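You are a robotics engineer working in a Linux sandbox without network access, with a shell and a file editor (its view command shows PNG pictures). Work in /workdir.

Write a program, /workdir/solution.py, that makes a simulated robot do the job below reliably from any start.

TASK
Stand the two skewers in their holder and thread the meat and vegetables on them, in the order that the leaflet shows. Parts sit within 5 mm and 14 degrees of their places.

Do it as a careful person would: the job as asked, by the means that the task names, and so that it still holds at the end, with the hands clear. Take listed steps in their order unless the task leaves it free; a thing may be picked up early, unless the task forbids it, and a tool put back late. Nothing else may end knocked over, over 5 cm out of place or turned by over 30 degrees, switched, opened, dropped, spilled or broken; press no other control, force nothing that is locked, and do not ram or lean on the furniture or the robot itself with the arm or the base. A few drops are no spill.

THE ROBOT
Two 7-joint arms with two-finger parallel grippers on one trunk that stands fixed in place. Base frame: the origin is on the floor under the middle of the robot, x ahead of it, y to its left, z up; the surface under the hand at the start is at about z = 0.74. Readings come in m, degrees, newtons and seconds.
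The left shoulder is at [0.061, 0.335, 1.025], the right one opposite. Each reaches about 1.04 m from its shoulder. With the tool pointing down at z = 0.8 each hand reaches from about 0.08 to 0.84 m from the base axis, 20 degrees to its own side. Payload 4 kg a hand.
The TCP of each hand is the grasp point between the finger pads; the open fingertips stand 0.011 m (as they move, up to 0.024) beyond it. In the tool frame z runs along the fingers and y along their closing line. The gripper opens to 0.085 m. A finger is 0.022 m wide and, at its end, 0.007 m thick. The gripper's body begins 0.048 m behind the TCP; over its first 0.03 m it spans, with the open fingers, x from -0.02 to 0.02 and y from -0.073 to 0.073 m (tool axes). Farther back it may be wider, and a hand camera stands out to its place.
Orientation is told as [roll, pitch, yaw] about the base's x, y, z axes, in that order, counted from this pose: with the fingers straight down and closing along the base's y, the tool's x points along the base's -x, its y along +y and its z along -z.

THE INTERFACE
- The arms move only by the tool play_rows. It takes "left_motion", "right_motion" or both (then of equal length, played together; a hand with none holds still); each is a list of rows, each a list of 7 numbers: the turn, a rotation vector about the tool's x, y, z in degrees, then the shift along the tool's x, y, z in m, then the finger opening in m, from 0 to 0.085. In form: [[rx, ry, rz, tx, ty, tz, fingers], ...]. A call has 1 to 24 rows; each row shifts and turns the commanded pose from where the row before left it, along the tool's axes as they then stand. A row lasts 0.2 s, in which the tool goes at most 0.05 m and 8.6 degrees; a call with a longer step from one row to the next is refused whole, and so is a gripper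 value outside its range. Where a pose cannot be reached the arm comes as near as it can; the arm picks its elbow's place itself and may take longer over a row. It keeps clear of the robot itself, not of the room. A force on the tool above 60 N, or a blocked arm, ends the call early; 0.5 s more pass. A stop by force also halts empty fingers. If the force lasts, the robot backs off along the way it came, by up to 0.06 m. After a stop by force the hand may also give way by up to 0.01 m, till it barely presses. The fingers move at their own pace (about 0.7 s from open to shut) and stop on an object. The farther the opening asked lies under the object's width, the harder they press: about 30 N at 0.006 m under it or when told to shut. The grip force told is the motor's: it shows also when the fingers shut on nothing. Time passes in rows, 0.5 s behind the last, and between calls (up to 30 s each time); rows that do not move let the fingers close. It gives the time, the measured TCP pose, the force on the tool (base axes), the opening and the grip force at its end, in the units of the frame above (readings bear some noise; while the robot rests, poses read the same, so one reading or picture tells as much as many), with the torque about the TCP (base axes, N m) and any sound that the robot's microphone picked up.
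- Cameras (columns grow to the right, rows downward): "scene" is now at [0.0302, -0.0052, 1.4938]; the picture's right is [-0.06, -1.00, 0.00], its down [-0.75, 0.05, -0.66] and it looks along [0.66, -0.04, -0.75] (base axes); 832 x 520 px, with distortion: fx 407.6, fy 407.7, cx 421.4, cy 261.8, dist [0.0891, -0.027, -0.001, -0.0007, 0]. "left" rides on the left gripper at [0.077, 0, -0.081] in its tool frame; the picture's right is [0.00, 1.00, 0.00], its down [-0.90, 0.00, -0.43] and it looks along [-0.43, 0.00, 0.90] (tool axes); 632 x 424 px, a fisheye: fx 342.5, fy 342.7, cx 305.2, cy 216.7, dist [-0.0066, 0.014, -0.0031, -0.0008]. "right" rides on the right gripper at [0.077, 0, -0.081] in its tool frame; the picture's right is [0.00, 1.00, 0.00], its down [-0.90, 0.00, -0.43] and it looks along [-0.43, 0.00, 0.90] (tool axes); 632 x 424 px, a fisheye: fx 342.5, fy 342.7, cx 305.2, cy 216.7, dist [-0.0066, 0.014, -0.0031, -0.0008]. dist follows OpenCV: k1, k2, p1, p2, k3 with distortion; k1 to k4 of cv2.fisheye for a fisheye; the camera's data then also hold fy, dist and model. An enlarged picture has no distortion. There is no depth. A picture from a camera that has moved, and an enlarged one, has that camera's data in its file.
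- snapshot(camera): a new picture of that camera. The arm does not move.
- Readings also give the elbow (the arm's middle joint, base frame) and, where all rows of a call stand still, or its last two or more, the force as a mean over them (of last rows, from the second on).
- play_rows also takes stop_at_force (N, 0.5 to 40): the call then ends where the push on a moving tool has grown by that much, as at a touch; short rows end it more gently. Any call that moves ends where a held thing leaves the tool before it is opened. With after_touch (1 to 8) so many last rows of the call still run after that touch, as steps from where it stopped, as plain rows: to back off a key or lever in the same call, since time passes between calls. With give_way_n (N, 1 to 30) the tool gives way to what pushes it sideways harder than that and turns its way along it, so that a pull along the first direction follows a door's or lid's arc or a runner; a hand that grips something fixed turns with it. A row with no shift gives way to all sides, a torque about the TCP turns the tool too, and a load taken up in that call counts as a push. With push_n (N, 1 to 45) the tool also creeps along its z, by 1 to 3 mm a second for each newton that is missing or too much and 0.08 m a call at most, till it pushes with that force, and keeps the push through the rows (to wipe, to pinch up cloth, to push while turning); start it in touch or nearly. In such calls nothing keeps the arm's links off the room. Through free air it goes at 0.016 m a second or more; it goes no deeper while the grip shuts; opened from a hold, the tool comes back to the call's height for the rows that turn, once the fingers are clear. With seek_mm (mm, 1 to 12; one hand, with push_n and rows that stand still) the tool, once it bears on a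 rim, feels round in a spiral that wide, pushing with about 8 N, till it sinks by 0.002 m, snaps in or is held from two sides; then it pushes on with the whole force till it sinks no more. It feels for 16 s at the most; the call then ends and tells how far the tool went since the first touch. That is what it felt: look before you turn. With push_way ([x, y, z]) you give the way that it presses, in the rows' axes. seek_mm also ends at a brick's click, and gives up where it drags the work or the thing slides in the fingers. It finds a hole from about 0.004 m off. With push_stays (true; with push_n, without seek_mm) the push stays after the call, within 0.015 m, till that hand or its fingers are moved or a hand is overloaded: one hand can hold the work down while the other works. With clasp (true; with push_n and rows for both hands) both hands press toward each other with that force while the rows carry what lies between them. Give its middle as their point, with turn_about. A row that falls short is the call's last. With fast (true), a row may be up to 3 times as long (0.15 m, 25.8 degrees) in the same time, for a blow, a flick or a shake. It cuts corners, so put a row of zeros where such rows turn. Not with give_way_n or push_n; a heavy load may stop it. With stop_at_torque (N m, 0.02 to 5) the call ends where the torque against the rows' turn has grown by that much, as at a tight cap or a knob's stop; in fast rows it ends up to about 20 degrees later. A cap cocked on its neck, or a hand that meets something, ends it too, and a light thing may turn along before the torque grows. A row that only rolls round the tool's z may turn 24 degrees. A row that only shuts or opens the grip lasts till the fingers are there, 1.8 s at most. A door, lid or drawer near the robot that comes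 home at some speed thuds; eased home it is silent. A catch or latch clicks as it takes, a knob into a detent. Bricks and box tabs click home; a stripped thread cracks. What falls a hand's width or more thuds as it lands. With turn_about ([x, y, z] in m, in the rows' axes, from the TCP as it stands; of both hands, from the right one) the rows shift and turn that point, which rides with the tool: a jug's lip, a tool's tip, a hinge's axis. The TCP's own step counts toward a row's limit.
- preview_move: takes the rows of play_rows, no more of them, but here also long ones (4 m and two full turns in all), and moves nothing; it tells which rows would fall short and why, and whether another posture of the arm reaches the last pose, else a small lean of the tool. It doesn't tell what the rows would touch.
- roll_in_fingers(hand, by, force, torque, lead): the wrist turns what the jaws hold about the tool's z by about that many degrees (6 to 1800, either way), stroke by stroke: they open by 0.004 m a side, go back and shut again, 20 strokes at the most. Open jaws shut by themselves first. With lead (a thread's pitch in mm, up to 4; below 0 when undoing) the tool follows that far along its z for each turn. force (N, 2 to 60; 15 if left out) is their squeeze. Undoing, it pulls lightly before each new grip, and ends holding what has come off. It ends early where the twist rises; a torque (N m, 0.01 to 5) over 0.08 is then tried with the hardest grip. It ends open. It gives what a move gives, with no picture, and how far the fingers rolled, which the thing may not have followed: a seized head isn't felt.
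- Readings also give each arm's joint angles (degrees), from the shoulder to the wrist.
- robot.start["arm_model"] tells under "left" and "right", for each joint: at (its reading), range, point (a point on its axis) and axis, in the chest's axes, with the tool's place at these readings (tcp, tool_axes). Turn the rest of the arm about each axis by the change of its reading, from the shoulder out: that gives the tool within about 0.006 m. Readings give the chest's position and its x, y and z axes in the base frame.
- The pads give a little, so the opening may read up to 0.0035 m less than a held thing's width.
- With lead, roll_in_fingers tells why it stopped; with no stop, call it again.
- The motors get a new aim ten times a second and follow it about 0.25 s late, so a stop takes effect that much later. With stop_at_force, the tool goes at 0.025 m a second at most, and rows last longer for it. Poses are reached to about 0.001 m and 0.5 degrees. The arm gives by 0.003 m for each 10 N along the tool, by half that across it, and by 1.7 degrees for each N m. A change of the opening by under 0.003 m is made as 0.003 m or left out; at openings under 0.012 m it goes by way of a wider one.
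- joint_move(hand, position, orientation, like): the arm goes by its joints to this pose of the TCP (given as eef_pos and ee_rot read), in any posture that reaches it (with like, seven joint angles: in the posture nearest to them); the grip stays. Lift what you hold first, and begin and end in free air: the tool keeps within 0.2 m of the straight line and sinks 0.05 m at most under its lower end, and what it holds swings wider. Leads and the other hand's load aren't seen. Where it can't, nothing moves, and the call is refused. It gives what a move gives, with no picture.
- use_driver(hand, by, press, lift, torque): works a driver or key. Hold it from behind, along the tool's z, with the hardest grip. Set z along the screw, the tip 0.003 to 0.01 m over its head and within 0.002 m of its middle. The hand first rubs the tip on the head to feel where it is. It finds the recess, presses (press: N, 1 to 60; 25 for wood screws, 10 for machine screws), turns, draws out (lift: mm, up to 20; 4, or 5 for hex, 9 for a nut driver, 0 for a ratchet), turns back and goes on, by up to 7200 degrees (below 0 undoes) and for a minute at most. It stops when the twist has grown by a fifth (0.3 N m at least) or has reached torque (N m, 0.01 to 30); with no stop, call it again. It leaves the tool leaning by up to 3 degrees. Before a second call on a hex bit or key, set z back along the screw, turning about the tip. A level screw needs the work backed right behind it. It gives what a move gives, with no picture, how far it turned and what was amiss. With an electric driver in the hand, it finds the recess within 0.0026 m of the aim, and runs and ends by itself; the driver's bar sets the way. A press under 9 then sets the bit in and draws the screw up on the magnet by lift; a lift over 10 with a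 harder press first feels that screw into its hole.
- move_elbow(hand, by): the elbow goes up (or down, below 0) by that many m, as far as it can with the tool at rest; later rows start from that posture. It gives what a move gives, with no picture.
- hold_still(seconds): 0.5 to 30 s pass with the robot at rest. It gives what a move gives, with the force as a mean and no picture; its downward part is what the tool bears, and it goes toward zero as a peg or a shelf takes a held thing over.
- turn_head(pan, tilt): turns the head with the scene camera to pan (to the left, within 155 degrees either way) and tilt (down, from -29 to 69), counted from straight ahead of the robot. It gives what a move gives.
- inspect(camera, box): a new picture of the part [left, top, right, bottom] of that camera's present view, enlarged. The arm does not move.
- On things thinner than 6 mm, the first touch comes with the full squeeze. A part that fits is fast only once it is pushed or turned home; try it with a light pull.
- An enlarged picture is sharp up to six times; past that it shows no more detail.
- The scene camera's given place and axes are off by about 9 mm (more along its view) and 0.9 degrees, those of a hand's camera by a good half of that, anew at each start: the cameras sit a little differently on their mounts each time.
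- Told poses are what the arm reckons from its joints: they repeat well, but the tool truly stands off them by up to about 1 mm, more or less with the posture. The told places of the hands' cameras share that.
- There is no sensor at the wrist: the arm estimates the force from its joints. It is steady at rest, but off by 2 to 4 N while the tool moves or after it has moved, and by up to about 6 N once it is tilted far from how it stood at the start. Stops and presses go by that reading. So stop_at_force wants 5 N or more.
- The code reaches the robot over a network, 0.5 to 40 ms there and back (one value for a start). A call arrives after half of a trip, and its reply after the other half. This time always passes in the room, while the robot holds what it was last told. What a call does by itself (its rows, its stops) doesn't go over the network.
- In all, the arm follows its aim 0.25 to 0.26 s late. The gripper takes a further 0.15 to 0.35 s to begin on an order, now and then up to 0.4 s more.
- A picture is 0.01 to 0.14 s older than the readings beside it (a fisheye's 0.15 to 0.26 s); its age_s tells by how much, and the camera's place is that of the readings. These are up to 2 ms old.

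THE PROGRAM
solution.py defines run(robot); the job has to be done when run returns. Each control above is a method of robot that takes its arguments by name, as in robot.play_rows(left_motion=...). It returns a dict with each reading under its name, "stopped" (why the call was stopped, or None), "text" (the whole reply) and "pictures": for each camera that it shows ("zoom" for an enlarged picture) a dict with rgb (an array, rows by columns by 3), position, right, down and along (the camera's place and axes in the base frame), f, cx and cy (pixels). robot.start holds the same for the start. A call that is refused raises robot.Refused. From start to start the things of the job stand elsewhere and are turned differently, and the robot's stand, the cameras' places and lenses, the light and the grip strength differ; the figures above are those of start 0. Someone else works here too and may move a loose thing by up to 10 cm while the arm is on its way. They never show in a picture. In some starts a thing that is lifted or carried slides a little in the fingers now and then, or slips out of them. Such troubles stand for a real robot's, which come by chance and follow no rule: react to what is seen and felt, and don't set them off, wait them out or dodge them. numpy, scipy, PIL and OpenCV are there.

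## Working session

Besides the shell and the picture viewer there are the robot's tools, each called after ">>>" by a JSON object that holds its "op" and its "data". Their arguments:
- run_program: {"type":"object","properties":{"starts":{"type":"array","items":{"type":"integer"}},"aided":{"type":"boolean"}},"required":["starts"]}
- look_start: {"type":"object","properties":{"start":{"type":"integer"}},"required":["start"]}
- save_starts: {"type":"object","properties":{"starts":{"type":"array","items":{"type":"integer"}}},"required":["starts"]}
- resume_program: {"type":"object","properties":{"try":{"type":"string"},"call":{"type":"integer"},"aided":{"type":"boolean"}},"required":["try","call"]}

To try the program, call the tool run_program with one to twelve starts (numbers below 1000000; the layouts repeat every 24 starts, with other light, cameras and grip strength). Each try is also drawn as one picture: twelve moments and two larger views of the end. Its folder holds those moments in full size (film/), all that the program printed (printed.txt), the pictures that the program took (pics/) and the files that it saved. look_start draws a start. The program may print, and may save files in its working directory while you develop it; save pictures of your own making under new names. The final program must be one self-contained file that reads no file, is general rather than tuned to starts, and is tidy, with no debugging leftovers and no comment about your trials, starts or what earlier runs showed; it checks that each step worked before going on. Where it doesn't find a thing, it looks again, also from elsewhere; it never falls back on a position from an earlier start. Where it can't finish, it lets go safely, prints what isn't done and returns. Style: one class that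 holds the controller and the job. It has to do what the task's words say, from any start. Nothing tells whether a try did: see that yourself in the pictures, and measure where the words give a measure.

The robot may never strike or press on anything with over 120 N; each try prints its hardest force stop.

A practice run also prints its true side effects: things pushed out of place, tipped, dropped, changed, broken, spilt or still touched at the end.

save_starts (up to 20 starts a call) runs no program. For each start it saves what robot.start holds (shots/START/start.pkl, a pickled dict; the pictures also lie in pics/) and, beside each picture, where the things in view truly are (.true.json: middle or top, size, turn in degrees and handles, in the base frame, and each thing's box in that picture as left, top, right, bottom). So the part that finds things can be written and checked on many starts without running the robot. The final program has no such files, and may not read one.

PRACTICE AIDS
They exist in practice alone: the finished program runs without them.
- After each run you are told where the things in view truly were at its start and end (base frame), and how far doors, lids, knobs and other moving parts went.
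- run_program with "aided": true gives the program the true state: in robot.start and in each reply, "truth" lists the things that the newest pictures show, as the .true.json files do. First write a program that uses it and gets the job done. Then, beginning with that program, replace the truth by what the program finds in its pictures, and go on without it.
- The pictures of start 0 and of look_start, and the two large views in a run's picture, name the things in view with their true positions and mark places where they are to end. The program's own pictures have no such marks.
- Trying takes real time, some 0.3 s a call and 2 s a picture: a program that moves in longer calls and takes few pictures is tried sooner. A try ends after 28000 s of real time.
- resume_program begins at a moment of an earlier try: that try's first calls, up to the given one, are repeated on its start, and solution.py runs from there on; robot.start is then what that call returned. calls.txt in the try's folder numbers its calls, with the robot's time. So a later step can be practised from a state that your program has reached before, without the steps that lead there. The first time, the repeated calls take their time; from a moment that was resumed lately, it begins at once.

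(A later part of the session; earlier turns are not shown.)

```bash
cd /workdir && sed -n 520,1080p src/core.py
```

```text
        if opening is not None and abs(opening - self.opening[hand]) > .0005:
            self.fingers(hand, opening)
        if not self.travel(hand, goal, then):
            self.untwist(hand)
            if not self.travel(hand, goal, then):
                raise RuntimeError('the %s arm has no free way' % hand)

    def raise_elbow(self, hand):
        pose = self.pose(hand)
        top = self.top_elbow(hand, pose[:3] - WRIST * axes(pose)[:, 2])
        elbow = np.array(self.now[hand + '_elbow'])
        if np.linalg.norm(top - elbow) > ELBOW_PLAY:
            self.now = self.robot.move_elbow(hand=hand, by=float(top[2] - elbow[2]))

    def parking(self, hand):
        """A pose high up on the hand's own side, out of the scene camera's sight of the table."""
        y = .32 * SIDE[hand] if self.holder is None else self.holder[1] + .43 * SIDE[hand]
        return np.array([.67, y, 1.05, 180, 0, 22])

    def park(self, hand):
        goal = self.parking(hand)
        if np.linalg.norm((self.pose(hand) - goal)[:3]) < .01:
            return
        route = self.route(hand, goal, self.body(hand))
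        if not route or route.joints[5] < 0 or abs(route.joints[4]) > 85:
            self.untwist(hand)
        self.go(hand, goal)
        self.raise_elbow(hand)
        self.parked[hand] = self.joints(hand)

    def untwist(self, hand):
        """Straightens the wrist high over the table, where its joints can turn back with the tool at rest."""
        tcp, tool_axes = self.kinematics(hand, STRAIGHT)[:2]
        for turn in (0, -45, 45, -90, 90, -135, 135):
            goal = make_pose(tcp, tool_axes @ spin(UP, turn), 180)
            if self.travel(hand, goal, detours=12):
                self.raise_elbow(hand)
                orientation = Rotation.from_matrix(tool_axes @ DOWN_AXES).as_euler('xyz', degrees=True)
                self.now = self.robot.joint_move(hand=hand, position=tcp.tolist(), orientation=orientation.tolist(),
                                                 like=STRAIGHT.tolist())
                self.yaw[hand] = 180
                return

    def fingers(self, hand, opening):
        self.opening[hand] = opening
        self.play(hand, [[0, 0, 0, 0, 0, 0, opening]])

    def holding(self, hand):
        return self.now[hand + '_grip_force'] > 1.2 and self.now[hand + '_grip_width'] > .0013

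    # ---- Cameras -------------------------------------------------------------------------------

    def carrier(self, camera):
        """Place and axes of what a camera rides on."""
        if camera == 'scene':
            told = self.lenses[camera]
            turned = Rotation.from_matrix(np.transpose([told['right'], told['down'], told['along']]))
            return np.array(told['position']), turned.as_matrix()
        pose = self.pose(camera)
        return pose[:3], axes(pose)

    def lens(self, camera, picture):
        view = SimpleNamespace(
            camera=camera, rgb=picture['rgb'], carrier=self.carrier(camera), classes=None,
            model=picture.get('model'), dist=np.array(picture.get('dist', ())),
            focal=np.array([picture['f'], picture.get('fy', picture['f'])]),
            centre=np.array([picture['cx'], picture['cy']]))
        self.mount(view)
        return view

    def mount(self, view):
        (place, turned), (offset, leaning) = view.carrier, self.mounts[view.camera]
        view.place, view.axes = place + turned @ offset, turned @ leaning

    def snapshot(self, camera):
        picture = self.robot.snapshot(camera=camera)['pictures'][camera]
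        self.lenses[camera] = picture
        return self.lens(camera, picture)

    def zoom(self, camera, points, margin):
        """An enlarged picture of some points and what lies within a margin of them."""
        whole = self.lens(camera, self.lenses[camera])
        around = np.atleast_2d(points)[:, None] + margin * np.vstack([whole.axes.T[:2], -whole.axes.T[:2]])
        pixels = project(whole, around.reshape(-1, 3))
        size = whole.rgb.shape[1::-1]
        low, high = np.clip(pixels.min(0), 0, size), np.clip(pixels.max(0), 0, size)
        if (high - low).min() < 12:
            raise RuntimeError('a place is out of the %s camera\'s sight' % camera)
        box = [int(value) for value in (*low, *high)]
        return self.lens(camera, self.robot.inspect(camera=camera, box=box)['pictures']['zoom'])

    def classes(self, view):
        if view.classes is None:
            view.classes = classify(view.rgb, self.whites[view.camera])
        return view.classes

    def share(self, view, points, *colours):
        """The share of some points at which a view shows one of some colours."""
        return coloured(sample(view, self.classes(view), points[None], False), *colours).mean()

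    def plan_view(self, views, z):
        """The colours that the views show on the map's cells, taken to lie at a height."""
        chart = np.full(MAP.shape[:2], UNSEEN, np.uint8)
        for view in views:
            seen = sample(view, self.classes(view), lifted(MAP, z), False, UNSEEN)
            chart = np.where(chart == UNSEEN, seen, chart)
        return chart

    def balance(self, views, bare):
        """Takes a camera's white from cells where the table is mostly bare."""
        rgb = np.vstack([sample(view, view.rgb, lifted(MAP, TABLE))[bare] for view in views])
        self.whites[views[0].camera] = np.median(chroma(rgb[rgb.max(1) > 70]), 0) + WHITE_FROM_TABLE

    def calibrate(self, views):
        """Fits the three cameras' mounts so that their rays to the same marks meet."""
        grid = lattice(self.holder[:2] - (.25, .34), self.holder[:2] + (.14, .34), .0006)
        grid = lifted(grid.reshape(-1, len(np.unique(grid[:, 0])), 2), BOARD)
        marks = []
        for view in views:
            flat = sample(view, view.rgb, grid)
            lit = cv2.erode((flat.max(2) > 45).astype(np.uint8), disc(4))
            keys, looks = cv2.SIFT_create(2500, contrastThreshold=.01).detectAndCompute(
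                cv2.cvtColor(flat, cv2.COLOR_RGB2GRAY), lit)
            small = [key.size < 12 for key in keys]
            spots = np.float32([key.pt for key in keys])[small]
            points = grid[0, 0] + np.outer(spots[:, 0], grid[0, 1] - grid[0, 0]) \
                + np.outer(spots[:, 1], grid[1, 0] - grid[0, 0])
            marks.append((points, looks[small], (points - view.place) @ view.axes))
        pairs = []
        for i, j in product(range(len(views)), repeat=2):
            if i < j and views[i].camera != 'scene':
                for best, second in cv2.BFMatcher().knnMatch(marks[i][1], marks[j][1], k=2):
                    a, b = marks[i][0][best.queryIdx], marks[j][0][best.trainIdx]
                    if (best.distance < .75 * second.distance and np.linalg.norm(a - b) < .04
                            and angle(a - views[i].place, b - views[j].place) > 9):
                        pairs.append((i, j, unit(marks[i][2][best.queryIdx]), unit(marks[j][2][best.trainIdx])))
        if len(pairs) < 300:
            raise RuntimeError('too few marks to calibrate the cameras')
        first, second, rays, other_rays = map(np.array, zip(*pairs))
        nominal = dict(self.mounts)

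        def misses(changes):
            for (camera, (offset, leaning)), change in zip(nominal.items(), changes.reshape(3, 6)):
                self.mounts[camera] = offset + change[:3] / 1000, leaning @ spin(change[3:], 1)
            for view in views:
                self.mount(view)
            place, turned = np.array([v.place for v in views]), np.array([v.axes for v in views])
            a, b = np.einsum('nij,nj->ni', turned[first], rays), np.einsum('nij,nj->ni', turned[second], other_rays)
            base = place[second] - place[first]
            lever = np.sqrt((np.cross(base, a) ** 2 + np.cross(base, b) ** 2).sum(1))
            pixels = 340 * (base * np.cross(a, b)).sum(1) / lever
            return np.r_[pixels, changes * np.tile(np.repeat([.02, .2], 3), 3)]

        changes = np.zeros(18)
        for scale in (3, .4):
            changes = least_squares(misses, changes, loss='cauchy', f_scale=scale).x
        if np.median(np.abs(misses(changes))) > 1:
            self.mounts = nominal
            raise RuntimeError('the cameras\' pictures do not agree')

    # ---- The table -----------------------------------------------------------------------------

    def on_holder(self, points):
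        """Places given in the holder's frame, whose y runs from the right socket to the left one."""
        return np.asarray(points) @ spin(UP, self.holder[2])[:2, :2].T + self.holder[:2]

    def holder_area(self, low, high):
        return footprint(self.on_holder(list(product(*zip(low, high)))))

    def find_holder(self, views):
        """Matches the plate and its two labels; gives the holder's x, y and yaw."""
        chart = self.plan_view(views, PLATE)
        layers = [coloured(chart, 'plain'), coloured(chart, 'lamb'), coloured(chart, 'yellow', 'chicken')]
        offsets = np.stack(np.meshgrid(*[np.arange(-70, 71) * CELL] * 2, indexing='ij'), -1)
        best = (0,)
        for yaw in range(-24, 25, 3):
            x, y = np.moveaxis(offsets @ spin(UP, yaw)[:2, :2], -1, 0)
            plate = (np.abs(x) < .04) & (np.abs(y) < .11)
            border = (np.abs(x) < .055) & (np.abs(y) < .125) & ~plate
            labels = [(np.abs(x + .026) < .01) & (np.abs(y - side * SOCKET_OFFSET) < .03) for side in (1, -1)]
            shapes = [plate / plate.sum() - border / border.sum()] + [.5 * l / l.sum() for l in labels]
            score = sum(fftconvolve(layer, shape[::-1, ::-1], 'same') for layer, shape in zip(layers, shapes))
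            if score.max() > best[0]:
                best = (score.max(), *MAP.reshape(-1, 2)[score.argmax()], yaw)
        if best[0] < .7:
            raise RuntimeError('the holder is not to be seen')
        return np.array(best[1:])

    def find_socket(self, views, guess):
        """Finds a socket's middle by the circles of its bore and its rim."""
        step = .0002
        offsets = np.stack(np.meshgrid(*[np.arange(-120, 121) * step] * 2, indexing='ij'), -1)
        around = (offsets[..., 0] + 1j * offsets[..., 1])[55:-55, 55:-55]
        score = 0
        for z, radius in ((RIM - .003, .0077), (RIM, .0113)):
            edges = 0
            for view in views:
                grey = sample(view, view.rgb, lifted(guess + offsets, z)).mean(2, dtype=np.float32)
                along_x, along_y = np.gradient(cv2.GaussianBlur(np.log(grey + 8), (0, 0), 1))
                slope = (along_x + 1j * along_y) * (cv2.erode(grey, disc(4)) > 0)
                edges = edges + slope ** 2 / (np.abs(slope) ** 1.5 + 1e-4)
            ring = np.exp(-((np.abs(around) - radius) / .00025) ** 2 - 2j * np.angle(around))
            score = score + fftconvolve(edges, ring / np.abs(ring).sum(), 'valid').real
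        if score.max() < 3 * score.std():
            raise RuntimeError('a socket is not to be seen')
        return guess + (np.array(np.unravel_index(score.argmax(), score.shape)) - 55) * step

    def table_views(self):
        for hand in SIDE:
            self.park(hand)
        halves = [lattice((.47, y, TABLE), (.97, y + .58, TABLE), 1) for y in self.holder[1] + np.array([0, -.58])]
        return [self.zoom('scene', corners, .015) for corners in halves]

    def prepare(self):
        """Finds the holder, then looks at it from many sides to calibrate the cameras."""
        for hand in SIDE:
            self.raise_elbow(hand)
            for _ in range(2):
                self.fingers(hand, 0)
            self.strength = max(self.strength, self.now[hand + '_grip_force'])
            self.fingers(hand, OPEN)
        for hand in SIDE:
            self.park(hand)
        view = self.snapshot('scene')
        self.balance([view], (MAP[..., 0] > .5) & (np.abs(MAP[..., 1]) < .6))
        self.holder = self.find_holder([view])
        self.now = self.robot.turn_head(pan=float(bearing(self.holder)), tilt=48.)
        self.now = self.robot.hold_still(seconds=.5)
        self.snapshot('scene')
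        scene = self.table_views()
        self.balance(scene, (MAP[..., 0] > .5) & (np.abs(MAP[..., 1] - self.holder[1]) < .6))
        self.chart(scene)
        views = []
        for hand, side in SIDE.items():
            for x, y, z, yaw, tilt in TOUR:
                x, y = self.holder[:2] + (x, y * side) + self.random.normal(0, .01 * bool(self.failures), 2)
                goal = np.array([x, y, TABLE + z, 180 + yaw * side, 0, tilt])
                if self.travel(hand, goal, detours=4):
                    views.append(self.snapshot(hand))
            self.park(hand)
        if min(sum(view.camera == hand for view in views) for hand in SIDE) < 5:
            raise RuntimeError('too few views to calibrate the cameras')
        details = [self.zoom('scene', lifted(self.on_holder((-.07, y)), TABLE), .13) for y in (.15, 0, -.15)]
        self.calibrate(views + details)
        for view in scene:
            self.mount(view)
        bare = cv2.erode(coloured(self.plan_view(scene, TABLE), 'table'), disc(8)) > 0
        for hand in SIDE:
            self.balance([view for view in views if view.camera == hand], bare & self.holder_area((-.22, -.3), (.1, .3)))
        self.holder = self.find_holder(scene)
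        sockets = {hand: self.find_socket(views, self.on_holder((0, side * SOCKET_OFFSET)))
                   for hand, side in SIDE.items()}
        line = sockets['left'] - sockets['right']
        if abs(np.linalg.norm(line) - 2 * SOCKET_OFFSET) > .003:
            raise RuntimeError('the sockets were not found at their distance')
        self.holder = np.r_[sockets['right'] + line / 2, bearing(line) - 90]
        self.sockets = sockets

    def chart(self, views):
        """Draws the heights of what stays in its place: boards, rest, holder and leaflet."""
        low, high = self.plan_view(views, TABLE), self.plan_view(views, BOARD)
        bare = opened(coloured(low, 'table'), 6)
        front = MAP[np.argmax(bare.sum(1) > .6 * bare.sum(1).max()), 0, 0]
        table = footprint(places(np.vstack(blobs(bare)[:4]))) & (MAP[..., 0] > front + .015)
        plate = self.holder_area((-.04, -.11), (.04, .11))
        free = table & ~self.holder_area((-.05, -.12), (.075, .12))
        self.ground = np.full(MAP.shape[:2], TABLE, np.float32)
        for colour in ('plain', 'blue'):
            for outline in blobs(opened(coloured(low, colour) & coloured(high, colour) & free, 7)):
                if cv2.contourArea(outline) * CELL ** 2 > .02 and places(outline)[:, 0].max() < self.holder[0] + .2:
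                    self.ground[filled(low.shape, cv2.boxPoints(cv2.minAreaRect(outline))) > 0] = BOARD
        for outline in blobs(opened(closed(coloured(low, 'rest', 'handle'), 4) & free, 8))[:1]:
            corners = places(cv2.boxPoints(cv2.minAreaRect(outline)))
            long, short = sorted((corners[1] - corners[0], corners[2] - corners[1]), key=np.linalg.norm)[::-1]
< truncated lines 275-305 >
...oured(chart, kind) * weight
            if kind in ('lamb', 'chicken'):
                y = SOCKET_OFFSET * (1 if kind == 'lamb' else -1)
                label = self.on_holder(list(product((-.037, -.015), (y - .031, y + .031))))
                mask[footprint(seen_at(lifted(label, PLATE)))] *= .5
            while True:
                share = cv2.filter2D(mask, -1, disc(8) / np.float32(disc(8).sum()))
                if share.max() < .52:
                    break
                xy = MAP.reshape(-1, 2)[share.argmax()]
                for _ in range(3):
                    near = mask * footprint(xy, .024)
                    xy = (MAP * near[..., None]).sum((0, 1)) / near.sum()
                mask[footprint(xy, .02) | footprint(MAP.reshape(-1, 2)[share.argmax()], .012)] = 0
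                base = min(lookup(self.ground, xy), BARS)
                centre = at_height(eye, lifted(xy, z) - eye, base + FOOD[kind][0][2])
                if all(np.linalg.norm((centre - piece.centre)[:2]) > .022 for piece in self.pieces):
                    self.pieces.append(SimpleNamespace(kind=kind, centre=centre, axes=None))

    def find_skewers(self, views, table):
        """Adds the lying skewers that the views show, by their handles."""
        z = TABLE + .018
        wood = coloured(self.plan_view(views, z), 'handle', 'chicken') & table
        for piece in self.pieces:
            wood[footprint(piece.centre, .027)] = 0
        for hand in self.standing:
            top = at_height(views[0].place, lifted(self.sockets[hand], self.stack_top(hand)) - views[0].place, z)
            wood[footprint([self.sockets[hand], top[:2]], .026)] = 0
        light = np.max([sample(view, view.rgb, lifted(MAP, z)).max(2) for view in views], 0)
        for outline in blobs(opened(wood, 2)):
            blob = filled(wood.shape, outline) > 0
            blob = opened((blob & (light > .68 * np.percentile(light[blob], 85))).astype(np.uint8), 2) > 0
            if not .0005 < blob.sum() * CELL ** 2 < .0018:
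                continue
            middle = lifted(MAP[blob].mean(0), z)
            spread, directions = np.linalg.eigh(np.cov(MAP[blob].T))
            if spread[1] < 2.2 * spread[0] or any(np.linalg.norm(middle - s.middle) < .015 for s in self.skewers):
                continue
            view = max(views, key=lambda v: -np.abs(project(v, middle) / v.rgb.shape[1::-1] - .5).max())
            ways = [spin(UP, turn + flip) @ lifted(directions[:, 1], 0) for turn in range(-8, 9, 2) for flip in (0, 180)]
            strength = [stripe(view, middle + .045 * way, middle + .17 * way, (.004, .0055), .006)[0] for way in ways]
            if max(strength) > .22:
                self.skewers.append(SimpleNamespace(middle=middle, way=ways[np.argmax(strength)]))

    def survey(self, wanted):
        """Maps the table. If the wanted kind of thing isn't seen, the hands look from elsewhere."""
        def look(views):
            self.find_pieces(views, table)
            if len(self.standing) < 2:
                self.find_skewers(views, table)
            return bool(self.skewers) if wanted == 'skewer' else any(p.kind == wanted for p in self.pieces)

        scene = self.table_views()
        table = self.chart(scene)
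        if look(scene):
            return
        for (x, y, tilt), hand in product(((-.02, .17, 50), (-.14, .12, 25), (-.08, .36, 30)), SIDE):
            goal = np.array([self.holder[0] + x, self.holder[1] + y * SIDE[hand], 1, 180 - 25 * SIDE[hand], 0, tilt])
            if self.route(hand, goal, self.body(hand)):
                self.go(hand, goal, OPEN)
                view = self.snapshot(hand)
                self.park(hand)
                if look([view]):
                    return
        raise RuntimeError('no loose %s is to be seen' % wanted)

    def stack_top(self, hand):
        return PLATE + GUARD + sum(2 * FOOD[kind][0][2] for kind in self.threaded[hand])

    def heights(self, without=None, piece_radius=.022):
        """The map with the loose things and the standing skewers on it, widened by a cell."""
        heights = self.ground.copy()

        def draw(points, radius, top):
            np.maximum(heights, top, out=heights, where=footprint(points, radius))

        for piece in self.pieces:
            if piece is not without:
                draw(piece.centre, piece_radius, piece.centre[2] + .02)
        for skewer in self.skewers:
            if skewer is not without:
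                start = skewer.middle - skewer.way * HANDLE / 2
                draw([start, start + skewer.way * GUARD], .012, start[2] + .013)
                draw([start, start + skewer.way * LENGTH], .006, start[2] + .005)
        for hand in self.occupied:
            draw(self.sockets[hand], .026, TIP + .003)
        return cv2.dilate(heights, disc(1))

    # ---- A close look --------------------------------------------------------------------------

    def viewpoints(self, hand, point, offsets):
        """Takes the hand's camera to those offsets from a point that it can reach, one by one."""
        yaw = self.easy_yaw(hand, point)
        for offset in offsets:
            ahead, aside, up = offset @ spin(UP, yaw - 180)
            aimed = (np.degrees(np.arctan2(aside, up)), np.degrees(np.arctan2(-ahead, np.hypot(aside, up))) + 9)
            level = (0, np.degrees(np.arctan2(-ahead, up)) + 22)
            for distance, lean in product((1, 1.35, 1.7), (aimed, level)):
                goal = np.r_[0, 0, 0, yaw, lean]
                goal[:3] = point + offset * distance - axes(goal) @ self.mounts[hand][0]
                if self.comfortable(hand, goal) and self.route(hand, goal, self.body(hand, OPEN)):
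                    self.go(hand, goal, OPEN)
                    yield
                    break

    def silhouette(self, view, colours, points, radius, darkest=0):
        """The outline of the largest patch of some colours within a radius of some points."""
        scale = view.focal[0] / ((np.mean(points, 0) - view.place) @ view.axes[:, 2])
        around = np.asarray(points)[:, None] + radius * np.array(
            [view.axes @ spin(UP, turn)[:, 0] for turn in range(0, 360, 15)])
        within = filled(view.rgb.shape[:2], project(view, around.reshape(-1, 3)))
        mask = coloured(self.classes(view), *colours) & within
        if mask.any():
            light = view.rgb.max(2)
            mask &= light > darkest * np.percentile(light[mask > 0], 85)
        found = blobs(closed(opened(mask, .0006 * scale), .001 * scale))
        if not found or cv2.contourArea(found[0]) < .00022 * scale ** 2:
            raise RuntimeError('the %s is not where it was' % colours[0])
        return SimpleNamespace(view=view, outline=found[0], within=within, scale=scale)

    def sight(self, view, kind, centre, radius):
        """A piece's silhouette, with the outline of its slot if that is to be seen."""
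        seen = self.silhouette(view, (kind, SHADED.get(kind, kind)), [centre], radius)
        mm = seen.scale / 1000
        light = cv2.GaussianBlur(view.rgb.max(2), (0, 0), .8)
        shade = light / (cv2.medianBlur(light, 2 * min(int(5 * mm), 120) + 1) + 1.)
        through = coloured(self.classes(view), 'table', 'plain', 'blue') & (shade < .95)
        dark = ((shade < .66) | through) & cv2.erode(filled(light.shape, seen.outline), disc(.7 * mm))
        seen.slot, best = None, .6
        for outline in blobs(opened(dark, .25 * mm)):
            area = cv2.contourArea(outline) / mm ** 2
            if 4 < area < 42 and max(cv2.minAreaRect(outline)[1]) < 10 * mm:
                hull = filled(light.shape, outline) > 0
                score = min(area, 15) * (area * mm ** 2 / hull.sum()) ** 3 * (.66 - np.percentile(shade[hull], 25))
                score /= 1 + (np.linalg.norm(outline.mean(0) - project(view, centre)) / (20 * mm)) ** 4
                if score > best:
                    seen.slot, best = outline, score
        return seen

    @staticmethod
    def fit_piece(kind, sights, centre, guesses, stiffness=0):
        """Fits a piece's middle and axes to its outlines; stiffness holds them near the guess."""
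        sides = [(s.view.place, tangents(s.view, s.outline, 32, s.within)) for s in sights]
        slots = [(s.view.place, tangents(s.view, s.slot, 16)) for s in sights if s.slot is not None]
        normals = np.vstack([plane for _, plane in sides])

        def misses(change, guess):
            middle, turned = centre + change[:3] / 1000, guess @ spin(change[3:], 3)
            errors = [(gaps(sides, middle) + extent(kind, normals @ turned)) / .0006, change * stiffness]
            for place, planes in slots:
                mouth = middle + turned[:, 2] * FOOD[kind][0][2] * np.sign((place - middle) @ turned[:, 2])
                errors.append((planes @ (mouth - place) + np.abs(planes @ turned[:, :2]) @ SLOT) / .0002)
            return np.concatenate(errors)

        fits = [(least_squares(misses, np.zeros(6), args=(guess,), loss='cauchy', max_nfev=60), guess)
                for guess in guesses]
        fit, guess = min(fits, key=lambda pair: pair[0].cost)
        turned = guess @ spin(fit.x[3:], 3)
        return centre + fit.x[:3] / 1000, turned * (1, -1, -1) if turned[2, 2] < 0 else turned

    def examine(self, piece):
        """Looks at a piece from two sides or more, till its slot shows, and fits its pose."""
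        hands = sorted(SIDE, key=lambda hand: -SIDE[hand] * (piece.centre[1] - self.holder[1]))
        sights = []
        for hand in hands:
            turned = spin(UP, self.easy_yaw(hand, piece.centre) - 180 + self.random.normal(0, 20) * bool(self.failures))
            offsets = [turned @ (x, y, .17) for x, y in ((-.03, .08), (-.03, -.08), (-.13, 0), (.09, 0), (-.1, .12),
                                                         (-.1, -.12), (.05, .11), (.05, -.11))]
            for _ in self.viewpoints(hand, piece.centre, offsets):
                sights.append(self.sight(self.zoom(hand, piece.centre, .04), piece.kind, piece.centre, .031))
                if len(sights) > 1 and any(seen.slot is not None for seen in sights):
                    return self.locate(piece, sights)
            self.park(hand)
        raise RuntimeError('the slot of the %s is not to be seen' % piece.kind)

    def locate(self, piece, sights):
        depth = FOOD[piece.kind][0][2]
        centre = crossing([s.view.place for s in sights],
                          [ray(s.view, (s.outline.min(0) + s.outline.max(0)) / 2) for s in sights])
        best = max((s for s in sights if s.slot is not None), key=lambda s: cv2.contourArea(s.slot))
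        line = ray(best.view, best.slot.mean(0))
        aside = best.view.place + line * ((centre - best.view.place) @ line) - centre
        hole = unit(aside - line * np.sqrt(max(depth ** 2 - aside @ aside, (depth / 5) ** 2)))
        tipped = Rotation.align_vectors([hole], [UP])[0].as_matrix()
        centre, turned = self.fit_piece(piece.kind, sights, centre, [tipped @ spin(UP, a) for a in (0, 45, 90, 135)])
        sights = [self.sight(s.view, piece.kind, centre, .023) for s in sights]
        centre, turned = self.fit_piece(piece.kind, sights, centre, [turned])
        if np.linalg.norm(centre - piece.centre) > .025:
            raise RuntimeError('the %s has moved' % piece.kind)
        self.set_pose(piece, centre, turned)

    def set_pose(self, piece, centre, turned):
        """Notes a piece's pose; one that lies flat is put exactly on its support."""
        depth = FOOD[piece.kind][0][2]
        levels = np.unique(self.ground[footprint(centre, .012)])
        level = levels[np.abs(levels + depth - centre[2]).argmin()]
        piece.flat = angle(turned[:, 2], UP) < 7 and abs(level + depth - centre[2]) < .0045
        if piece.flat:
            centre = lifted((centre + turned[:, 2] * depth)[:2], level + depth)
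            turned = spin(UP, bearing(turned[:, 0]))
        piece.centre, piece.axes = centre, turned

    # ---- Taking and putting down ---------------------------------------------------------------

    @staticmethod
    def approach(pose):
        """The steepest way up that is square to the fingers' closing line."""
        closing = axes(pose)[:, 1]
        return unit(UP - closing * closing[2])

    def hover(self, pose):
        return shifted(pose, self.approach(pose) * HOVER)

    def grasp(self, hand, piece, angles, heights, aside=0.):
        """The pose that has a piece between the pads and clears the map, or None if the arm can't
        have it. The hold is how far within the pads' edges the piece's middle then lies."""
        pose = np.r_[piece.centre, near_turn(angles[0], self.easy_yaw(hand, piece.centre)), angles[1:]]
        tool = axes(pose)
        width = 2 * extent(piece.kind, tool[:, 1] @ piece.axes)
        pose[:3] += tool[:, 0] * aside - tool[:, 2] * (fingertip(width) - .011)
        if not self.comfortable(hand, pose):
            return None
        body, way = gripper(width + .009, width), self.approach(pose)
        for _ in range(4):
            short = .002 - clearance(heights, pose, body)
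            if short < .0002:
                x, _, z = (piece.centre - pose[:3]) @ tool
                return SimpleNamespace(hand=hand, pose=pose, width=width, opening=width + .009,
                                       hold=min(fingertip(width) - z, PAD - abs(x)))
            pose[:3] += way * min(short, .02) / way[2]
        return None

    def dip(self, hand, pose, body, after=None, taken=None):
        """A route over a pose, down to it and up again, or None."""
        route = self.route(hand, self.hover(pose), body, [pose, self.hover(pose)], after)
        if route:
            route.taken = taken
        return route

    def threading_grasp(self, hand, piece, heights):
        grasps = [self.grasp(hand, piece, (bearing(piece.axes[:, 0]) + flip, 0, THREAD_TILT), heights)
                  for flip in (0, 180)]
        grasps = [grasp for grasp in grasps if grasp and grasp.hold > .0028
                  and -140 < (grasp.pose[3] - 180) * SIDE[hand] < 50]
        return min(grasps, key=lambda grasp: abs(grasp.pose[3] - 180 + 70 * SIDE[hand]), default=None)

    def can_thread(self, piece, grasp, after=None):
        """Whether the arm can take a piece by a grasp and lead it down its skewer."""
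        hand, body = grasp.hand, gripper(grasp.opening)
        route = self.dip(hand, grasp.pose, body, after, piece)
        top, seat = (self.threading_pose(hand, lifted(self.sockets[hand], z)) for z in (TIP + .05, PLATE + GUARD + .02))
        return route and self.route(hand, top, np.vstack([body, self.carried(piece, grasp.pose)]), [seat], route)

    def moving_grasps(self, hand, piece, heights):
        """Grasps by which to move a piece, the surest first, and last those after which it cannot be put
        down flat. A square piece that is taken askew turns flat against the pads."""
        square = piece.kind != 'tomato'
```

```bash
cd /workdir && sed -n 1080,1600p src/core.py
```

```text
        square = piece.kind != 'tomato'
        grasps = []
        for askew in (0, 15, -15, 30, -30, 45):
            turned = piece.axes @ spin(UP, askew)
            for line, sign, tilt, aside in product(turned.T[:2 if askew else 3], (1, -1),
                                                   (-25, -12, 0, 15, 30, 45, 60, 68), (0, .005, -.005)):
                roll = np.degrees(np.arcsin(np.clip(sign * line[2], -1, 1)))
                angles = np.array([bearing(sign * line) - 90, roll, tilt])
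                grasp = self.grasp(hand, piece, angles, heights, aside) if abs(roll) < 38 else None
                if grasp and grasp.hold > -.001:
                    x, y, z = piece.axes[:, 2] @ axes(grasp.pose)
                    upright = (np.degrees(np.arctan2(x, -z)) + 68) % 180 - 68
                    lean = abs(upright - np.clip(upright, -20, 65))
                    righting = lean < 13 and abs(y) < .5
                    grasp.put_tilt = np.clip(upright if righting else tilt, -20, 65)
                    grasp.turned = turned if square and askew != 45 else piece.axes
                    grasp.cost = (abs(tilt - 15) / 40 + abs(roll) / 20 + (lean / 8 if righting else 6)
                                  + abs(aside) / .005 + abs(askew) / 10 * square
                                  + max(0, .006 - grasp.hold) / .0012 + self.random.random() * self.failures)
                    grasps.append(grasp)
        return sorted(grasps, key=lambda grasp: grasp.cost)

    def in_the_way(self):
        """The cells that are to be kept free of pieces: round the holder and the skewers' blades."""
        area = self.holder_area((-.08, -.15), (.3, .15))
        for skewer in self.skewers:
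            area |= footprint(skewer.middle + skewer.way * (GRIP_AT - HANDLE / 2), .058)
        return area

    def stagings(self, hand, piece):
        """Free, level places and turns at which a hand could take a piece for threading."""
        heights = self.heights(piece)
        level = cv2.dilate(heights, disc(17)) == cv2.erode(heights, disc(17))
        level &= (heights <= BOARD) & (cv2.dilate(self.in_the_way().astype(np.uint8), disc(6)) == 0)
        spots = self.on_holder(lattice((-.17, -.36), (.07, .36), .02))
        best = self.on_holder((-.07, .22 * SIDE[hand]))
        spots = sorted(spots[lookup(level, spots)], key=lambda spot: np.linalg.norm(spot - best))
        for spot, turn in product(spots, (70, 45, 95, 20)):
            staged = SimpleNamespace(kind=piece.kind, axes=spin(UP, 180 - turn * SIDE[hand]),
                                     centre=lifted(spot, lookup(heights, spot) + FOOD[piece.kind][0][2]))
            margins = [self.threading_grasp(hand, SimpleNamespace(**{**vars(staged), 'centre': staged.centre + (x, y, 0)}),
                                            heights) for x, y in ((.01, .01), (.01, -.01), (-.01, .01), (-.01, -.01))]
            if all(margins):
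                staged.grasp = margins[0]
                yield staged

    def put_poses(self, grasp, piece, staged, heights):
        """The poses at which a grasped piece stands just over a staging place."""
        tool = axes(grasp.pose)
        level = axes(np.r_[0, 0, 0, 0, 0, grasp.put_tilt])
        turned = level @ tool.T @ grasp.turned
        for flip in (0, 180):
            yaw = bearing(staged.axes[:, 0]) - bearing(turned[:, 0]) + flip
            pose = np.r_[staged.centre, near_turn(yaw, self.easy_yaw(grasp.hand, staged.centre)), 0, grasp.put_tilt]
            pose[:3] -= axes(pose) @ ((piece.centre - grasp.pose[:3]) @ tool)
            pose[2] += extent(piece.kind, turned[2]) - FOOD[piece.kind][0][2] + .0012
            if self.comfortable(grasp.hand, pose):
                short = .0015 - clearance(heights, pose, gripper(grasp.opening, grasp.width))
                if short < .005:
                    yield shifted(pose, UP * max(short, 0))

    def carried(self, piece, pose):
        return (piece.centre - pose[:3]) @ axes(pose) + lattice((-.016,) * 3, (.016,) * 3, .016)

    def plan_move(self, piece, taker):
        """A grasp and a pose at which to put the piece down so that the taker can thread it, or None."""
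        stagings = list(self.stagings(taker, piece))
        stagings = stagings[self.random.integers(min(len(stagings) // 3, 5 * self.failures) + 1):]
        parked = SimpleNamespace(end=self.parking(taker), joints=self.parked[taker], taken=piece)
        verdicts = {}
        for radius in (.022, .012):
            heights = self.heights(piece, radius)
            grasps = self.moving_grasps(taker, piece, heights)[:25] + self.moving_grasps(OTHER[taker], piece, heights)[:25]
            for grasp in sorted(grasps, key=lambda grasp: grasp.cost + (grasp.hand != taker)):
                body = gripper(grasp.opening)
                route = self.dip(grasp.hand, grasp.pose, body, taken=piece)
                body = np.vstack([body, self.carried(piece, grasp.pose)])
                poses = ((index, pose) for index, staged in enumerate(stagings) if verdicts.get(index, True)
                         for pose in self.put_poses(grasp, piece, staged, heights))
                for index, pose in islice(poses, 10 if route else 0):
                    if self.dip(grasp.hand, pose, body, route):
                        staged = stagings[index]
                        verdicts[index] = self.can_thread(piece, staged.grasp, parked)
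                        if verdicts[index]:
                            return grasp, pose
        return None

    def pinch(self, hand, width):
        """Shuts the fingers on a piece as lightly as gives a steady grip; with less the jaws hunt."""
        wide, opening = self.opening[hand], width - .003
        for attempt in range(7):
            shares = []
            for _ in range(2):
                self.fingers(hand, opening)
                shares.append(self.now[hand + '_grip_force'] / self.strength)
            steady = np.ptp(shares) < .06
            if steady and .205 < np.mean(shares) < .33 + .03 * attempt:
                return
            opening -= np.clip((.255 - np.mean(shares)) / 120, -.003, .003) if steady else .0008
            self.fingers(hand, wide)
        raise RuntimeError('the %s hand found nothing to hold' % hand)

    def take(self, piece, grasp):
        """Goes over a piece, makes sure that it is still there, goes down and pinches it."""
        hand = grasp.hand
        self.park(OTHER[hand])
        self.go(hand, self.hover(grasp.pose), grasp.opening, [grasp.pose])
        seen = self.sight(self.zoom(hand, piece.centre, .035), piece.kind, piece.centre, .028)
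        centre, turned = self.fit_piece(piece.kind, [seen], piece.centre, [piece.axes], 1.2)
        line = unit(centre - seen.view.place)
        shift = centre - piece.centre
        shift -= line * shift[2] / line[2]
        if np.linalg.norm(shift) > .005 or abs(turned[:, 0] @ piece.axes[:, 0]) < .97:
            raise RuntimeError('the %s has moved' % piece.kind)
        piece.centre, grasp.pose = piece.centre + shift, shifted(grasp.pose, shift)
        if self.move(hand, [grasp.pose], touch=9) and self.pose(hand)[2] > grasp.pose[2] + .003:
            raise RuntimeError('the fingers met something on their way to the %s' % piece.kind)
        self.pinch(hand, grasp.width)
        self.held[hand] = SimpleNamespace(home=self.pose(hand), opening=grasp.opening,
                                          points=self.carried(piece, grasp.pose))
        self.pieces = [other for other in self.pieces if other is not piece]

    def put(self, hand, pose):
        """Sets down what a hand holds and rises from it."""
        self.go(hand, self.hover(pose), then=[pose])
        for _ in range(2):
            if not self.move(hand, [pose], touch=5.5) or self.pose(hand)[2] < pose[2] + .008:
                break
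        self.fingers(hand, self.held.pop(hand).opening + .003)
        self.move(hand, [self.hover(self.pose(hand))])

    def relocate(self, piece, taker):
        """Lays a piece so that it can be threaded; if it is hemmed in, one of its neighbours instead."""
        plan = self.plan_move(piece, taker)
        neighbours = [p for p in self.pieces if 0 < np.linalg.norm(p.centre - piece.centre) < .07]
        if neighbours and not plan:
            piece = neighbours[self.failures % len(neighbours)]
            self.examine(piece)
            plan = self.plan_move(piece, self.taker(piece))
        if not plan:
            raise RuntimeError('there is no way to move the %s' % piece.kind)
        grasp, pose = plan
        self.take(piece, grasp)
        self.move(grasp.hand, [self.hover(grasp.pose)], step=.025)
        self.put(grasp.hand, pose)
        self.laid[piece.kind] = pose[:2]

    # ---- Standing the skewers ------------------------------------------------------------------

    @staticmethod
    def fit_handle(sights, middle, way, freedom):
        """Fits a handle's middle and direction to its sides and its butt, changing both only along
        the rows of freedom."""
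        def changed(change):
            shift, turn = change.reshape(2, -1) @ freedom
            return middle + shift / 1000, unit(way + turn / 25)

        def misses(change, sides, butts):
            centre, direction = changed(change)
            errors = [change * .02, [change.reshape(2, -1)[1] @ freedom @ way]]
            for (place, rays), (_, normals) in zip(sides, butts):
                across = np.cross(rays, direction)
                errors.append((np.abs(across @ (centre - place)) / np.linalg.norm(across, axis=1) - HANDLE_RADIUS) / .0007)
                along = np.abs(normals @ direction).clip(0, 1)
                errors.append((normals @ (centre - place) + HANDLE / 2 * along + HANDLE_RADIUS * np.sqrt(1 - along ** 2)) / .0007)
            return np.concatenate(errors)

        change = np.zeros(2 * len(freedom))
        for loss in ('soft_l1', 'cauchy'):
            centre, direction = changed(change)
            sides, butts = [], []
            for seen in sights:
                line = np.diff(project(seen.view, [centre, centre + direction * .01]), axis=0)[0]
                along = seen.outline @ line
                along = (along - along.min()) / np.ptp(along)
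                pixels = seen.outline[(along > .2) & (along < .75)]
                sides.append((seen.view.place, np.array([ray(seen.view, p) for p in pixels[::len(pixels) // 40 + 1]])))
                normals = tangents(seen.view, seen.outline, 48, seen.within)
                butts.append((seen.view.place, normals[normals @ direction < -.4]))
            change = least_squares(misses, change, args=(sides, butts), loss=loss).x
        return changed(change)

    @staticmethod
    def skewer_hands(skewer):
        """The hands, first the one that reaches a skewer best, leaning toward its tip."""
        return sorted(SIDE, key=lambda hand: np.linalg.norm(skewer.middle + skewer.way * .2 - SHOULDER[hand]))

    def examine_skewer(self, skewer):
        """Looks at a lying skewer from both sides; gives the point on its blade to take it by."""
        hand = self.skewer_hands(skewer)[self.failures % 3 // 2]
        across = np.cross(UP, skewer.way)
        ends = [skewer.middle + skewer.way * along for along in (-HANDLE / 2, HANDLE / 2, .09)]
        offsets = [across * a + skewer.way * b + UP * .18 for a, b in ((.07, 0), (-.07, 0), (0, .03), (.04, -.05), (-.04, .05))]
        sights = []
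        for _ in self.viewpoints(hand, skewer.middle + skewer.way * .03, offsets):
            sights.append(self.silhouette(self.zoom(hand, ends, .028), ('handle', 'chicken'), ends[:2], .022, .55))
            if len(sights) == 2:
                break
        else:
            raise RuntimeError('there is no way to look at the skewer')
        middle, way = self.fit_handle(sights, skewer.middle, skewer.way, np.eye(3))
        point = middle + way * (GRIP_AT - HANDLE / 2)
        found = [self.blade_near(seen.view, point, way) for seen in sights]
        point = crossing([s.view.place for s in sights], [unit(p - s.view.place) for p, s in zip(found, sights)])
        skewer.middle, skewer.way = middle, unit(point - middle)
        return point

    @staticmethod
    def blade_near(view, point, way):
        strength, found = stripe(view, point - way * .014, point + way * .014, np.arange(.0025, .007, .0005), .005)
        if strength < .4:
            raise RuntimeError('the blade is not where it was')
        return found

    def hanging(self, socket, yaw, point, way, height):
        """The pose at which a held skewer (point and way in the tool's frame) stands over a socket."""
        pose = np.r_[0, 0, 0, yaw, 0, np.degrees(np.arctan2(way[0], -way[2]))]
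        pose[:3] = lifted(self.sockets[socket], height + GRIP_AT) - axes(pose) @ point
        return pose

    def inserting(self, hand, socket, point, way, by_edges=True):
        """The poses over a socket and in it at which the blade's wide side lies along the holder."""
        yaw = 180 + self.holder[2] - (0 if by_edges else 90 * SIDE[hand])
        return [self.hanging(socket, yaw, point, way, height) for height in (RIM + .02, PLATE)]

    def plan_skewer(self, skewer, point):
        """Chooses hand, socket and grasp, and a pose at which the scene camera sees the hanging skewer."""
        heights = self.heights(skewer)
        jobs = [(hand, socket) for hand in self.skewer_hands(skewer) for socket in (OTHER[hand], hand)
                if socket not in self.standing]
        for (hand, socket), (tilt, depth) in product(jobs, ((-20, .008), (-20, .005), (-10, .004), (-3, .003))):
            yaw = near_turn(bearing(skewer.way) + 180, self.easy_yaw(hand, point))
            pose = np.r_[point, yaw, 0, tilt]
            pose[:3] -= axes(pose)[:, 2] * (fingertip(BLADE_WIDE) - depth)
            if not self.comfortable(hand, pose) or clearance(heights, pose, gripper(.024, BLADE_WIDE)) < .0015:
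                continue
            held_at, way = (point - pose[:3]) @ axes(pose), skewer.way @ axes(pose)
            along = held_at + np.outer(np.arange(-GRIP_AT, LENGTH - GRIP_AT, .012), way)
            points = (along[:, None] + .008 * np.vstack([np.eye(3), -np.eye(3)])).reshape(-1, 3)
            route = self.dip(hand, pose, gripper(.024), taken=skewer)
            then = self.inserting(hand, socket, held_at, way)
            for aside in (-60, 60) if route else ():
                shown = self.hanging(socket, 180 + bearing(self.sockets[socket]) + aside, held_at, way, RIM + .025)
                if self.route(hand, shown, np.vstack([gripper(BLADE_WIDE), points]), then, route):
                    return SimpleNamespace(hand=hand, socket=socket, pose=pose, shown=shown, then=then,
                                           point=held_at, way=way, points=points)
        raise RuntimeError('there is no way to take the skewer')

    def stand(self, skewer):
        """Takes a skewer by its blade, swings it upright and lowers its handle into a socket."""
        point = self.examine_skewer(skewer)
        plan = self.plan_skewer(skewer, point)
        hand, socket = plan.hand, plan.socket
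        self.park(OTHER[hand])
        self.go(hand, self.hover(plan.pose), .024, [plan.pose])
        ahead = point + skewer.way * .03
        if np.linalg.norm(self.blade_near(self.zoom(hand, ahead, .03), ahead, skewer.way) - ahead) > .004:
            raise RuntimeError('the skewer has moved')
        if self.move(hand, [plan.pose], touch=9) and self.pose(hand)[2] > plan.pose[2] + .002:
            raise RuntimeError('the fingers met something on their way to the skewer')
        self.fingers(hand, 0)
        width = self.now[hand + '_grip_width']
        if not .0013 < width < .008:
            raise RuntimeError('the fingers did not shut on the blade')
        self.held[hand] = SimpleNamespace(home=self.pose(hand), opening=.024, points=plan.points)
        self.skewers = [other for other in self.skewers if other is not skewer]
        self.move(hand, [self.hover(plan.pose)], step=.025)

        self.go(hand, plan.shown, then=plan.then)
        point, way = self.skewer_in_hand(hand, plan.point, plan.way)
        by_edges = self.now[hand + '_grip_width'] > (BLADE_WIDE + BLADE_THIN) / 2
        over, seated = self.inserting(hand, socket, point, way, by_edges)
        self.go(hand, over, then=[seated])
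        self.occupied.add(socket)
        if not self.insert(hand, seated):
            self.occupied.remove(socket)
            raise RuntimeError('the handle does not go into the socket')
        del self.held[hand]
        self.back_off(hand, .03)

    def stands(self, socket):
        """Whether the scene camera sees a handle in a socket."""
        for hand in SIDE:
            self.park(hand)
        handle = lifted(self.sockets[socket], RIM + .008)
        view = self.zoom('scene', handle, .05)
        front = handle + unit((view.place - handle) * (1, 1, 0)) * HANDLE_RADIUS
        patch = front + lattice((0, -.003, -.003), (0, .003, .003), .001)
        return self.share(view, patch, 'handle', 'chicken', 'rest') > .6

    def skewer_in_hand(self, hand, point, way):
        """Measures with the scene camera how a hanging skewer lies in the fingers."""
        pose = self.pose(hand)
        tool = axes(pose)
        middle = pose[:3] + tool @ (point - way * (GRIP_AT - HANDLE / 2))
        ends = [middle + tool @ way * along for along in (-HANDLE / 2, HANDLE / 2)]
        seen = self.silhouette(self.zoom('scene', ends, .035), ('handle', 'chicken', 'rest'), ends, .026)
        found, direction = self.fit_handle([seen], middle, tool @ way, tool.T[::2])
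        if np.linalg.norm(found - middle) < .0022 and angle(direction, tool @ way) < 3:
            return point, way
        if np.linalg.norm(found - middle) > .018 or angle(direction, tool @ way) > 18:
            raise RuntimeError('the skewer has slid too far in the fingers')
        return (found + direction * (GRIP_AT - HANDLE / 2) - pose[:3]) @ tool, direction @ tool

    def insert(self, hand, seated):
        """Lowers a handle to the socket's floor, trying round about if it meets the rim; tells
        whether it went in."""
        for x, y in ((0, 0), (.0025, 0), (-.0025, 0), (0, .0025), (0, -.0025)):
            over = shifted(seated, (x, y, RIM - PLATE + .008))
            self.move(hand, [over])
            self.settle(hand, over)
            touched = self.move(hand, [shifted(seated, (x, y, -.004))], touch=7)
            if self.pose(hand)[2] < seated[2] + .012 or not touched:
                return True
        return False

    def back_off(self, hand, opening):
        """Opens the fingers round a standing skewer and draws them away from it."""
        self.fingers(hand, opening)
        pose = self.pose(hand)
        self.move(hand, [shifted(pose, UP * .012 - unit(axes(pose)[:, 2] * (1, 1, 0)) * .07)], step=.025)

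    # ---- Threading -----------------------------------------------------------------------------

    def threading_pose(self, hand, position):
        return np.r_[position, 180 + self.holder[2] - 90 * SIDE[hand], 0, THREAD_TILT]

    def find_blade(self, hand):
        """Measures the top of a standing blade with the hand turned as it is for threading."""
        line = [lifted(self.sockets[hand], TIP - below) for below in (.04, .014)]
        origins, directions = [], []
        for aside in (0, -.05):
            x, y = self.on_holder((aside, (SOCKET_OFFSET + .062) * SIDE[hand]))
            self.go(hand, self.threading_pose(hand, (x, y, TIP - .035)), OPEN)
            view = self.zoom(hand, line, .016)
            sideways = abs(unit((line[0] - view.place)[:2]) @ spin(UP, self.holder[2])[:2, 0])
            width = BLADE_WIDE * sideways + BLADE_THIN * np.sqrt(1 - sideways ** 2)
            strength, point = stripe(view, *line, width + np.array([-.0004, 0, .0004]), .005)
            if strength < .15:
                raise RuntimeError('the %s blade is not to be seen' % hand)
            origins.append(view.place)
            directions.append(unit(point - view.place))
        self.blades[hand] = crossing(origins, directions)[:2]
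        if np.linalg.norm(self.blades[hand] - self.sockets[hand]) > .006:
            del self.blades[hand]
            raise RuntimeError('the %s blade is not over its socket' % hand)

    def slot_in_hand(self, hand, kind, expected):
        """The middle of a held piece's slot, in the tool's frame, if it is as high as expected."""
        pose = self.pose(hand)
        mouth = pose[:3] + axes(pose) @ expected
        centre = mouth - UP * FOOD[kind][0][2]
        seen = self.sight(self.zoom(hand, centre, .028), kind, centre, .028)
        if seen.slot is None:
            raise RuntimeError('the slot of the held %s is not to be seen' % kind)
        corners = [at_height(seen.view.place, ray(seen.view, pixel), mouth[2]) for pixel in cv2.convexHull(seen.slot)[:, 0]]
        middle = cv2.minAreaRect(np.float32(corners)[:, :2] * 1000)[0]
        return (lifted(np.array(middle) / 1000, mouth[2]) - pose[:3]) @ axes(pose)

    def thread(self, piece, grasp):
        """Takes a piece from the side, lowers it over the tip and leads it down to its seat."""
        hand, kind, thickness = grasp.hand, piece.kind, 2 * FOOD[piece.kind][0][2]
        self.take(piece, grasp)
        self.laid.pop(kind, None)
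        pose = self.pose(hand)
        slot = self.slot_in_hand(hand, kind, (piece.centre + UP * thickness / 2 - pose[:3]) @ axes(pose))
        self.move(hand, [self.hover(pose)], step=.025)

        def with_bottom_at(z):
            goal = self.threading_pose(hand, lifted(self.blades[hand], z + thickness))
            return shifted(goal, -axes(goal) @ slot)

        self.go(hand, with_bottom_at(TIP + .03), then=[with_bottom_at(self.stack_top(hand))])
        self.unchecked.add(hand)
        self.move(hand, [with_bottom_at(TIP + .004)])
        self.settle(hand, with_bottom_at(TIP + .004))
        seen = self.slot_in_hand(hand, kind, slot)
        if np.linalg.norm(seen - slot) > .0015:
            raise RuntimeError('the %s has slid in the fingers' % kind)
        for depth in (.005, .013):
            touched = self.move(hand, [with_bottom_at(TIP - depth)], touch=5.5, step=.003)
            slide = np.linalg.norm(self.slot_in_hand(hand, kind, seen) - seen)
            if slide > .0018 or (touched and self.pose(hand)[2] > with_bottom_at(TIP - depth)[2] + .002):
                self.move(hand, [with_bottom_at(TIP + .02)], step=.01)
                del self.blades[hand]
                raise RuntimeError('the tip missed the slot of the %s' % kind)
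        seat = with_bottom_at(self.stack_top(hand) + .0015)
        try:
            for _ in range(3):
                if not self.move(hand, [seat], touch=7, step=.005) or self.pose(hand)[2] < seat[2] + .008:
                    break
        except RuntimeError as trouble:
            print(trouble)
        self.held.pop(hand, None)
        self.back_off(hand, grasp.opening + .008)

    def seated(self, hand, kind):
        """Whether the hand's camera sees a piece of a kind on top of what is threaded."""
        top = lifted(self.sockets[hand], self.stack_top(hand) + 2 * FOOD[kind][0][2])
        if np.linalg.norm(self.pose(hand)[:3] - top) > .095 or self.failures:
            beside = self.on_holder((0, (SOCKET_OFFSET + .075) * SIDE[hand]))
            self.go(hand, self.threading_pose(hand, lifted(beside, top[2])), .06)
        patch = top + np.array([(x, y, 0) for x in (-.008, -.006, .006, .008) for y in (-.006, -.002, .002, .006)])
        return self.share(self.zoom(hand, top, .03), patch, kind) > .5

    # ---- The job -------------------------------------------------------------------------------

    def taker(self, piece):
        """The hand that is to thread a piece."""
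        hands = [hand for hand in SIDE if piece.kind in RECIPE[hand]]
        return max(hands, key=lambda hand: SIDE[hand] * (piece.centre[1] - self.holder[1]))

    def advance_skewer(self):
        """Checks on a skewer just stood, or moves one piece out of the way, or stands one skewer."""
        for socket in self.occupied - self.standing:
            if self.stands(socket):
                self.standing.add(socket)
                return
            self.occupied.remove(socket)
            raise RuntimeError('the skewer does not stand in its socket')
        self.survey('skewer')
        area = self.in_the_way()
        blocking = [piece for piece in self.pieces if lookup(area, piece.centre)]
        if blocking and self.failures % 4 < 3:
            piece = sorted(blocking, key=lambda piece: piece.centre[0])[self.failures % len(blocking)]
            self.examine(piece)
            self.relocate(piece, self.taker(piece))
        else:
            self.stand(sorted(self.skewers, key=lambda s: -s.middle[0])[self.failures % len(self.skewers)])

    def advance_piece(self, hand, kind):
        """Checks on a piece just threaded, or threads one, or lays one so that it can be threaded."""
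        if hand in self.unchecked:
            seated = self.seated(hand, kind)
            self.unchecked.remove(hand)
            if not seated:
                raise RuntimeError('the %s is not on its seat' % kind)
            self.threaded[hand].append(kind)
            return
        self.survey(kind)
        if hand not in self.blades:
            self.find_blade(hand)
            self.park(hand)
        best = self.laid.get(kind, self.on_holder((-.07, .22 * SIDE[hand])))
        pieces = sorted((p for p in self.pieces if p.kind == kind), key=lambda p: np.linalg.norm(p.centre[:2] - best))
        piece = pieces[self.failures // 3 % len(pieces)]
        self.examine(piece)
        grasp = self.threading_grasp(hand, piece, self.heights(piece)) if piece.flat else None
        if grasp and not self.can_thread(piece, grasp):
            self.park(hand)
            grasp = grasp if self.can_thread(piece, grasp) else None
        if grasp:
            self.thread(piece, grasp)
        else:
            self.failures += kind in self.laid and np.linalg.norm(piece.centre[:2] - self.laid[kind]) < .03
            self.relocate(piece, hand)

    def recover(self):
        """Puts back what a hand holds, or lets go and rises."""
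        for hand in SIDE:
            if hand in self.held:
                if self.pose(hand)[2] < TIP + .04:
                    self.move(hand, [shifted(self.pose(hand), UP * .025)])
                self.put(hand, shifted(self.held[hand].home, UP * .001))
                self.unchecked.discard(hand)
            pose = self.pose(hand)
            opening = max(self.opening[hand], min(OPEN, self.now[hand + '_grip_width'] + .008))
            if pose[2] < TIP + .04 and any(np.linalg.norm(pose[:2] - self.sockets[s]) < .025 for s in self.occupied):
                self.back_off(hand, max(opening, .05))
            elif pose[2] < TABLE + .06:
                self.fingers(hand, opening)
                self.move(hand, [self.hover(pose)])

    def persist(self, done, step, *arguments):
        """Repeats a step till something is done; tells whether it was."""
        self.failures, troubled = 0, False
        for _ in range(50):
            if done() or self.failures > 15:
                break
            try:
                if troubled:
                    self.recover()
                troubled = False
                step(*arguments)
            except (RuntimeError, self.robot.Refused) as trouble:
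                print(trouble)
                self.failures += 1
                troubled = True
        return done()

    def cook(self):
        """Does the job's steps in order; gives what isn't done, or None."""
        if not self.persist(lambda: bool(self.sockets), self.prepare):
            return 'the holder was not found, so nothing is done'
        for count in (1, 2):
            if not self.persist(lambda: len(self.standing) >= count, self.advance_skewer):
                return 'only %d of the skewers stand, and no food is threaded' % len(self.standing)
        for layer, hand in product(range(5), SIDE):
            if not self.persist(lambda: len(self.threaded[hand]) > layer, self.advance_piece, hand, RECIPE[hand][layer]):
                return 'not threaded: %s' % {h: RECIPE[h][len(self.threaded[h]):] for h in SIDE}
        return None

    def run(self):
        undone = self.cook()
        try:
            self.recover()
            for hand in SIDE:
                self.park(hand)
        except (RuntimeError, self.robot.Refused) as trouble:
            print(trouble)
        print('Not done: ' + undone if undone else 'Both skewers stand and are threaded.')


def run(robot):
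    Cook(robot).run()
```

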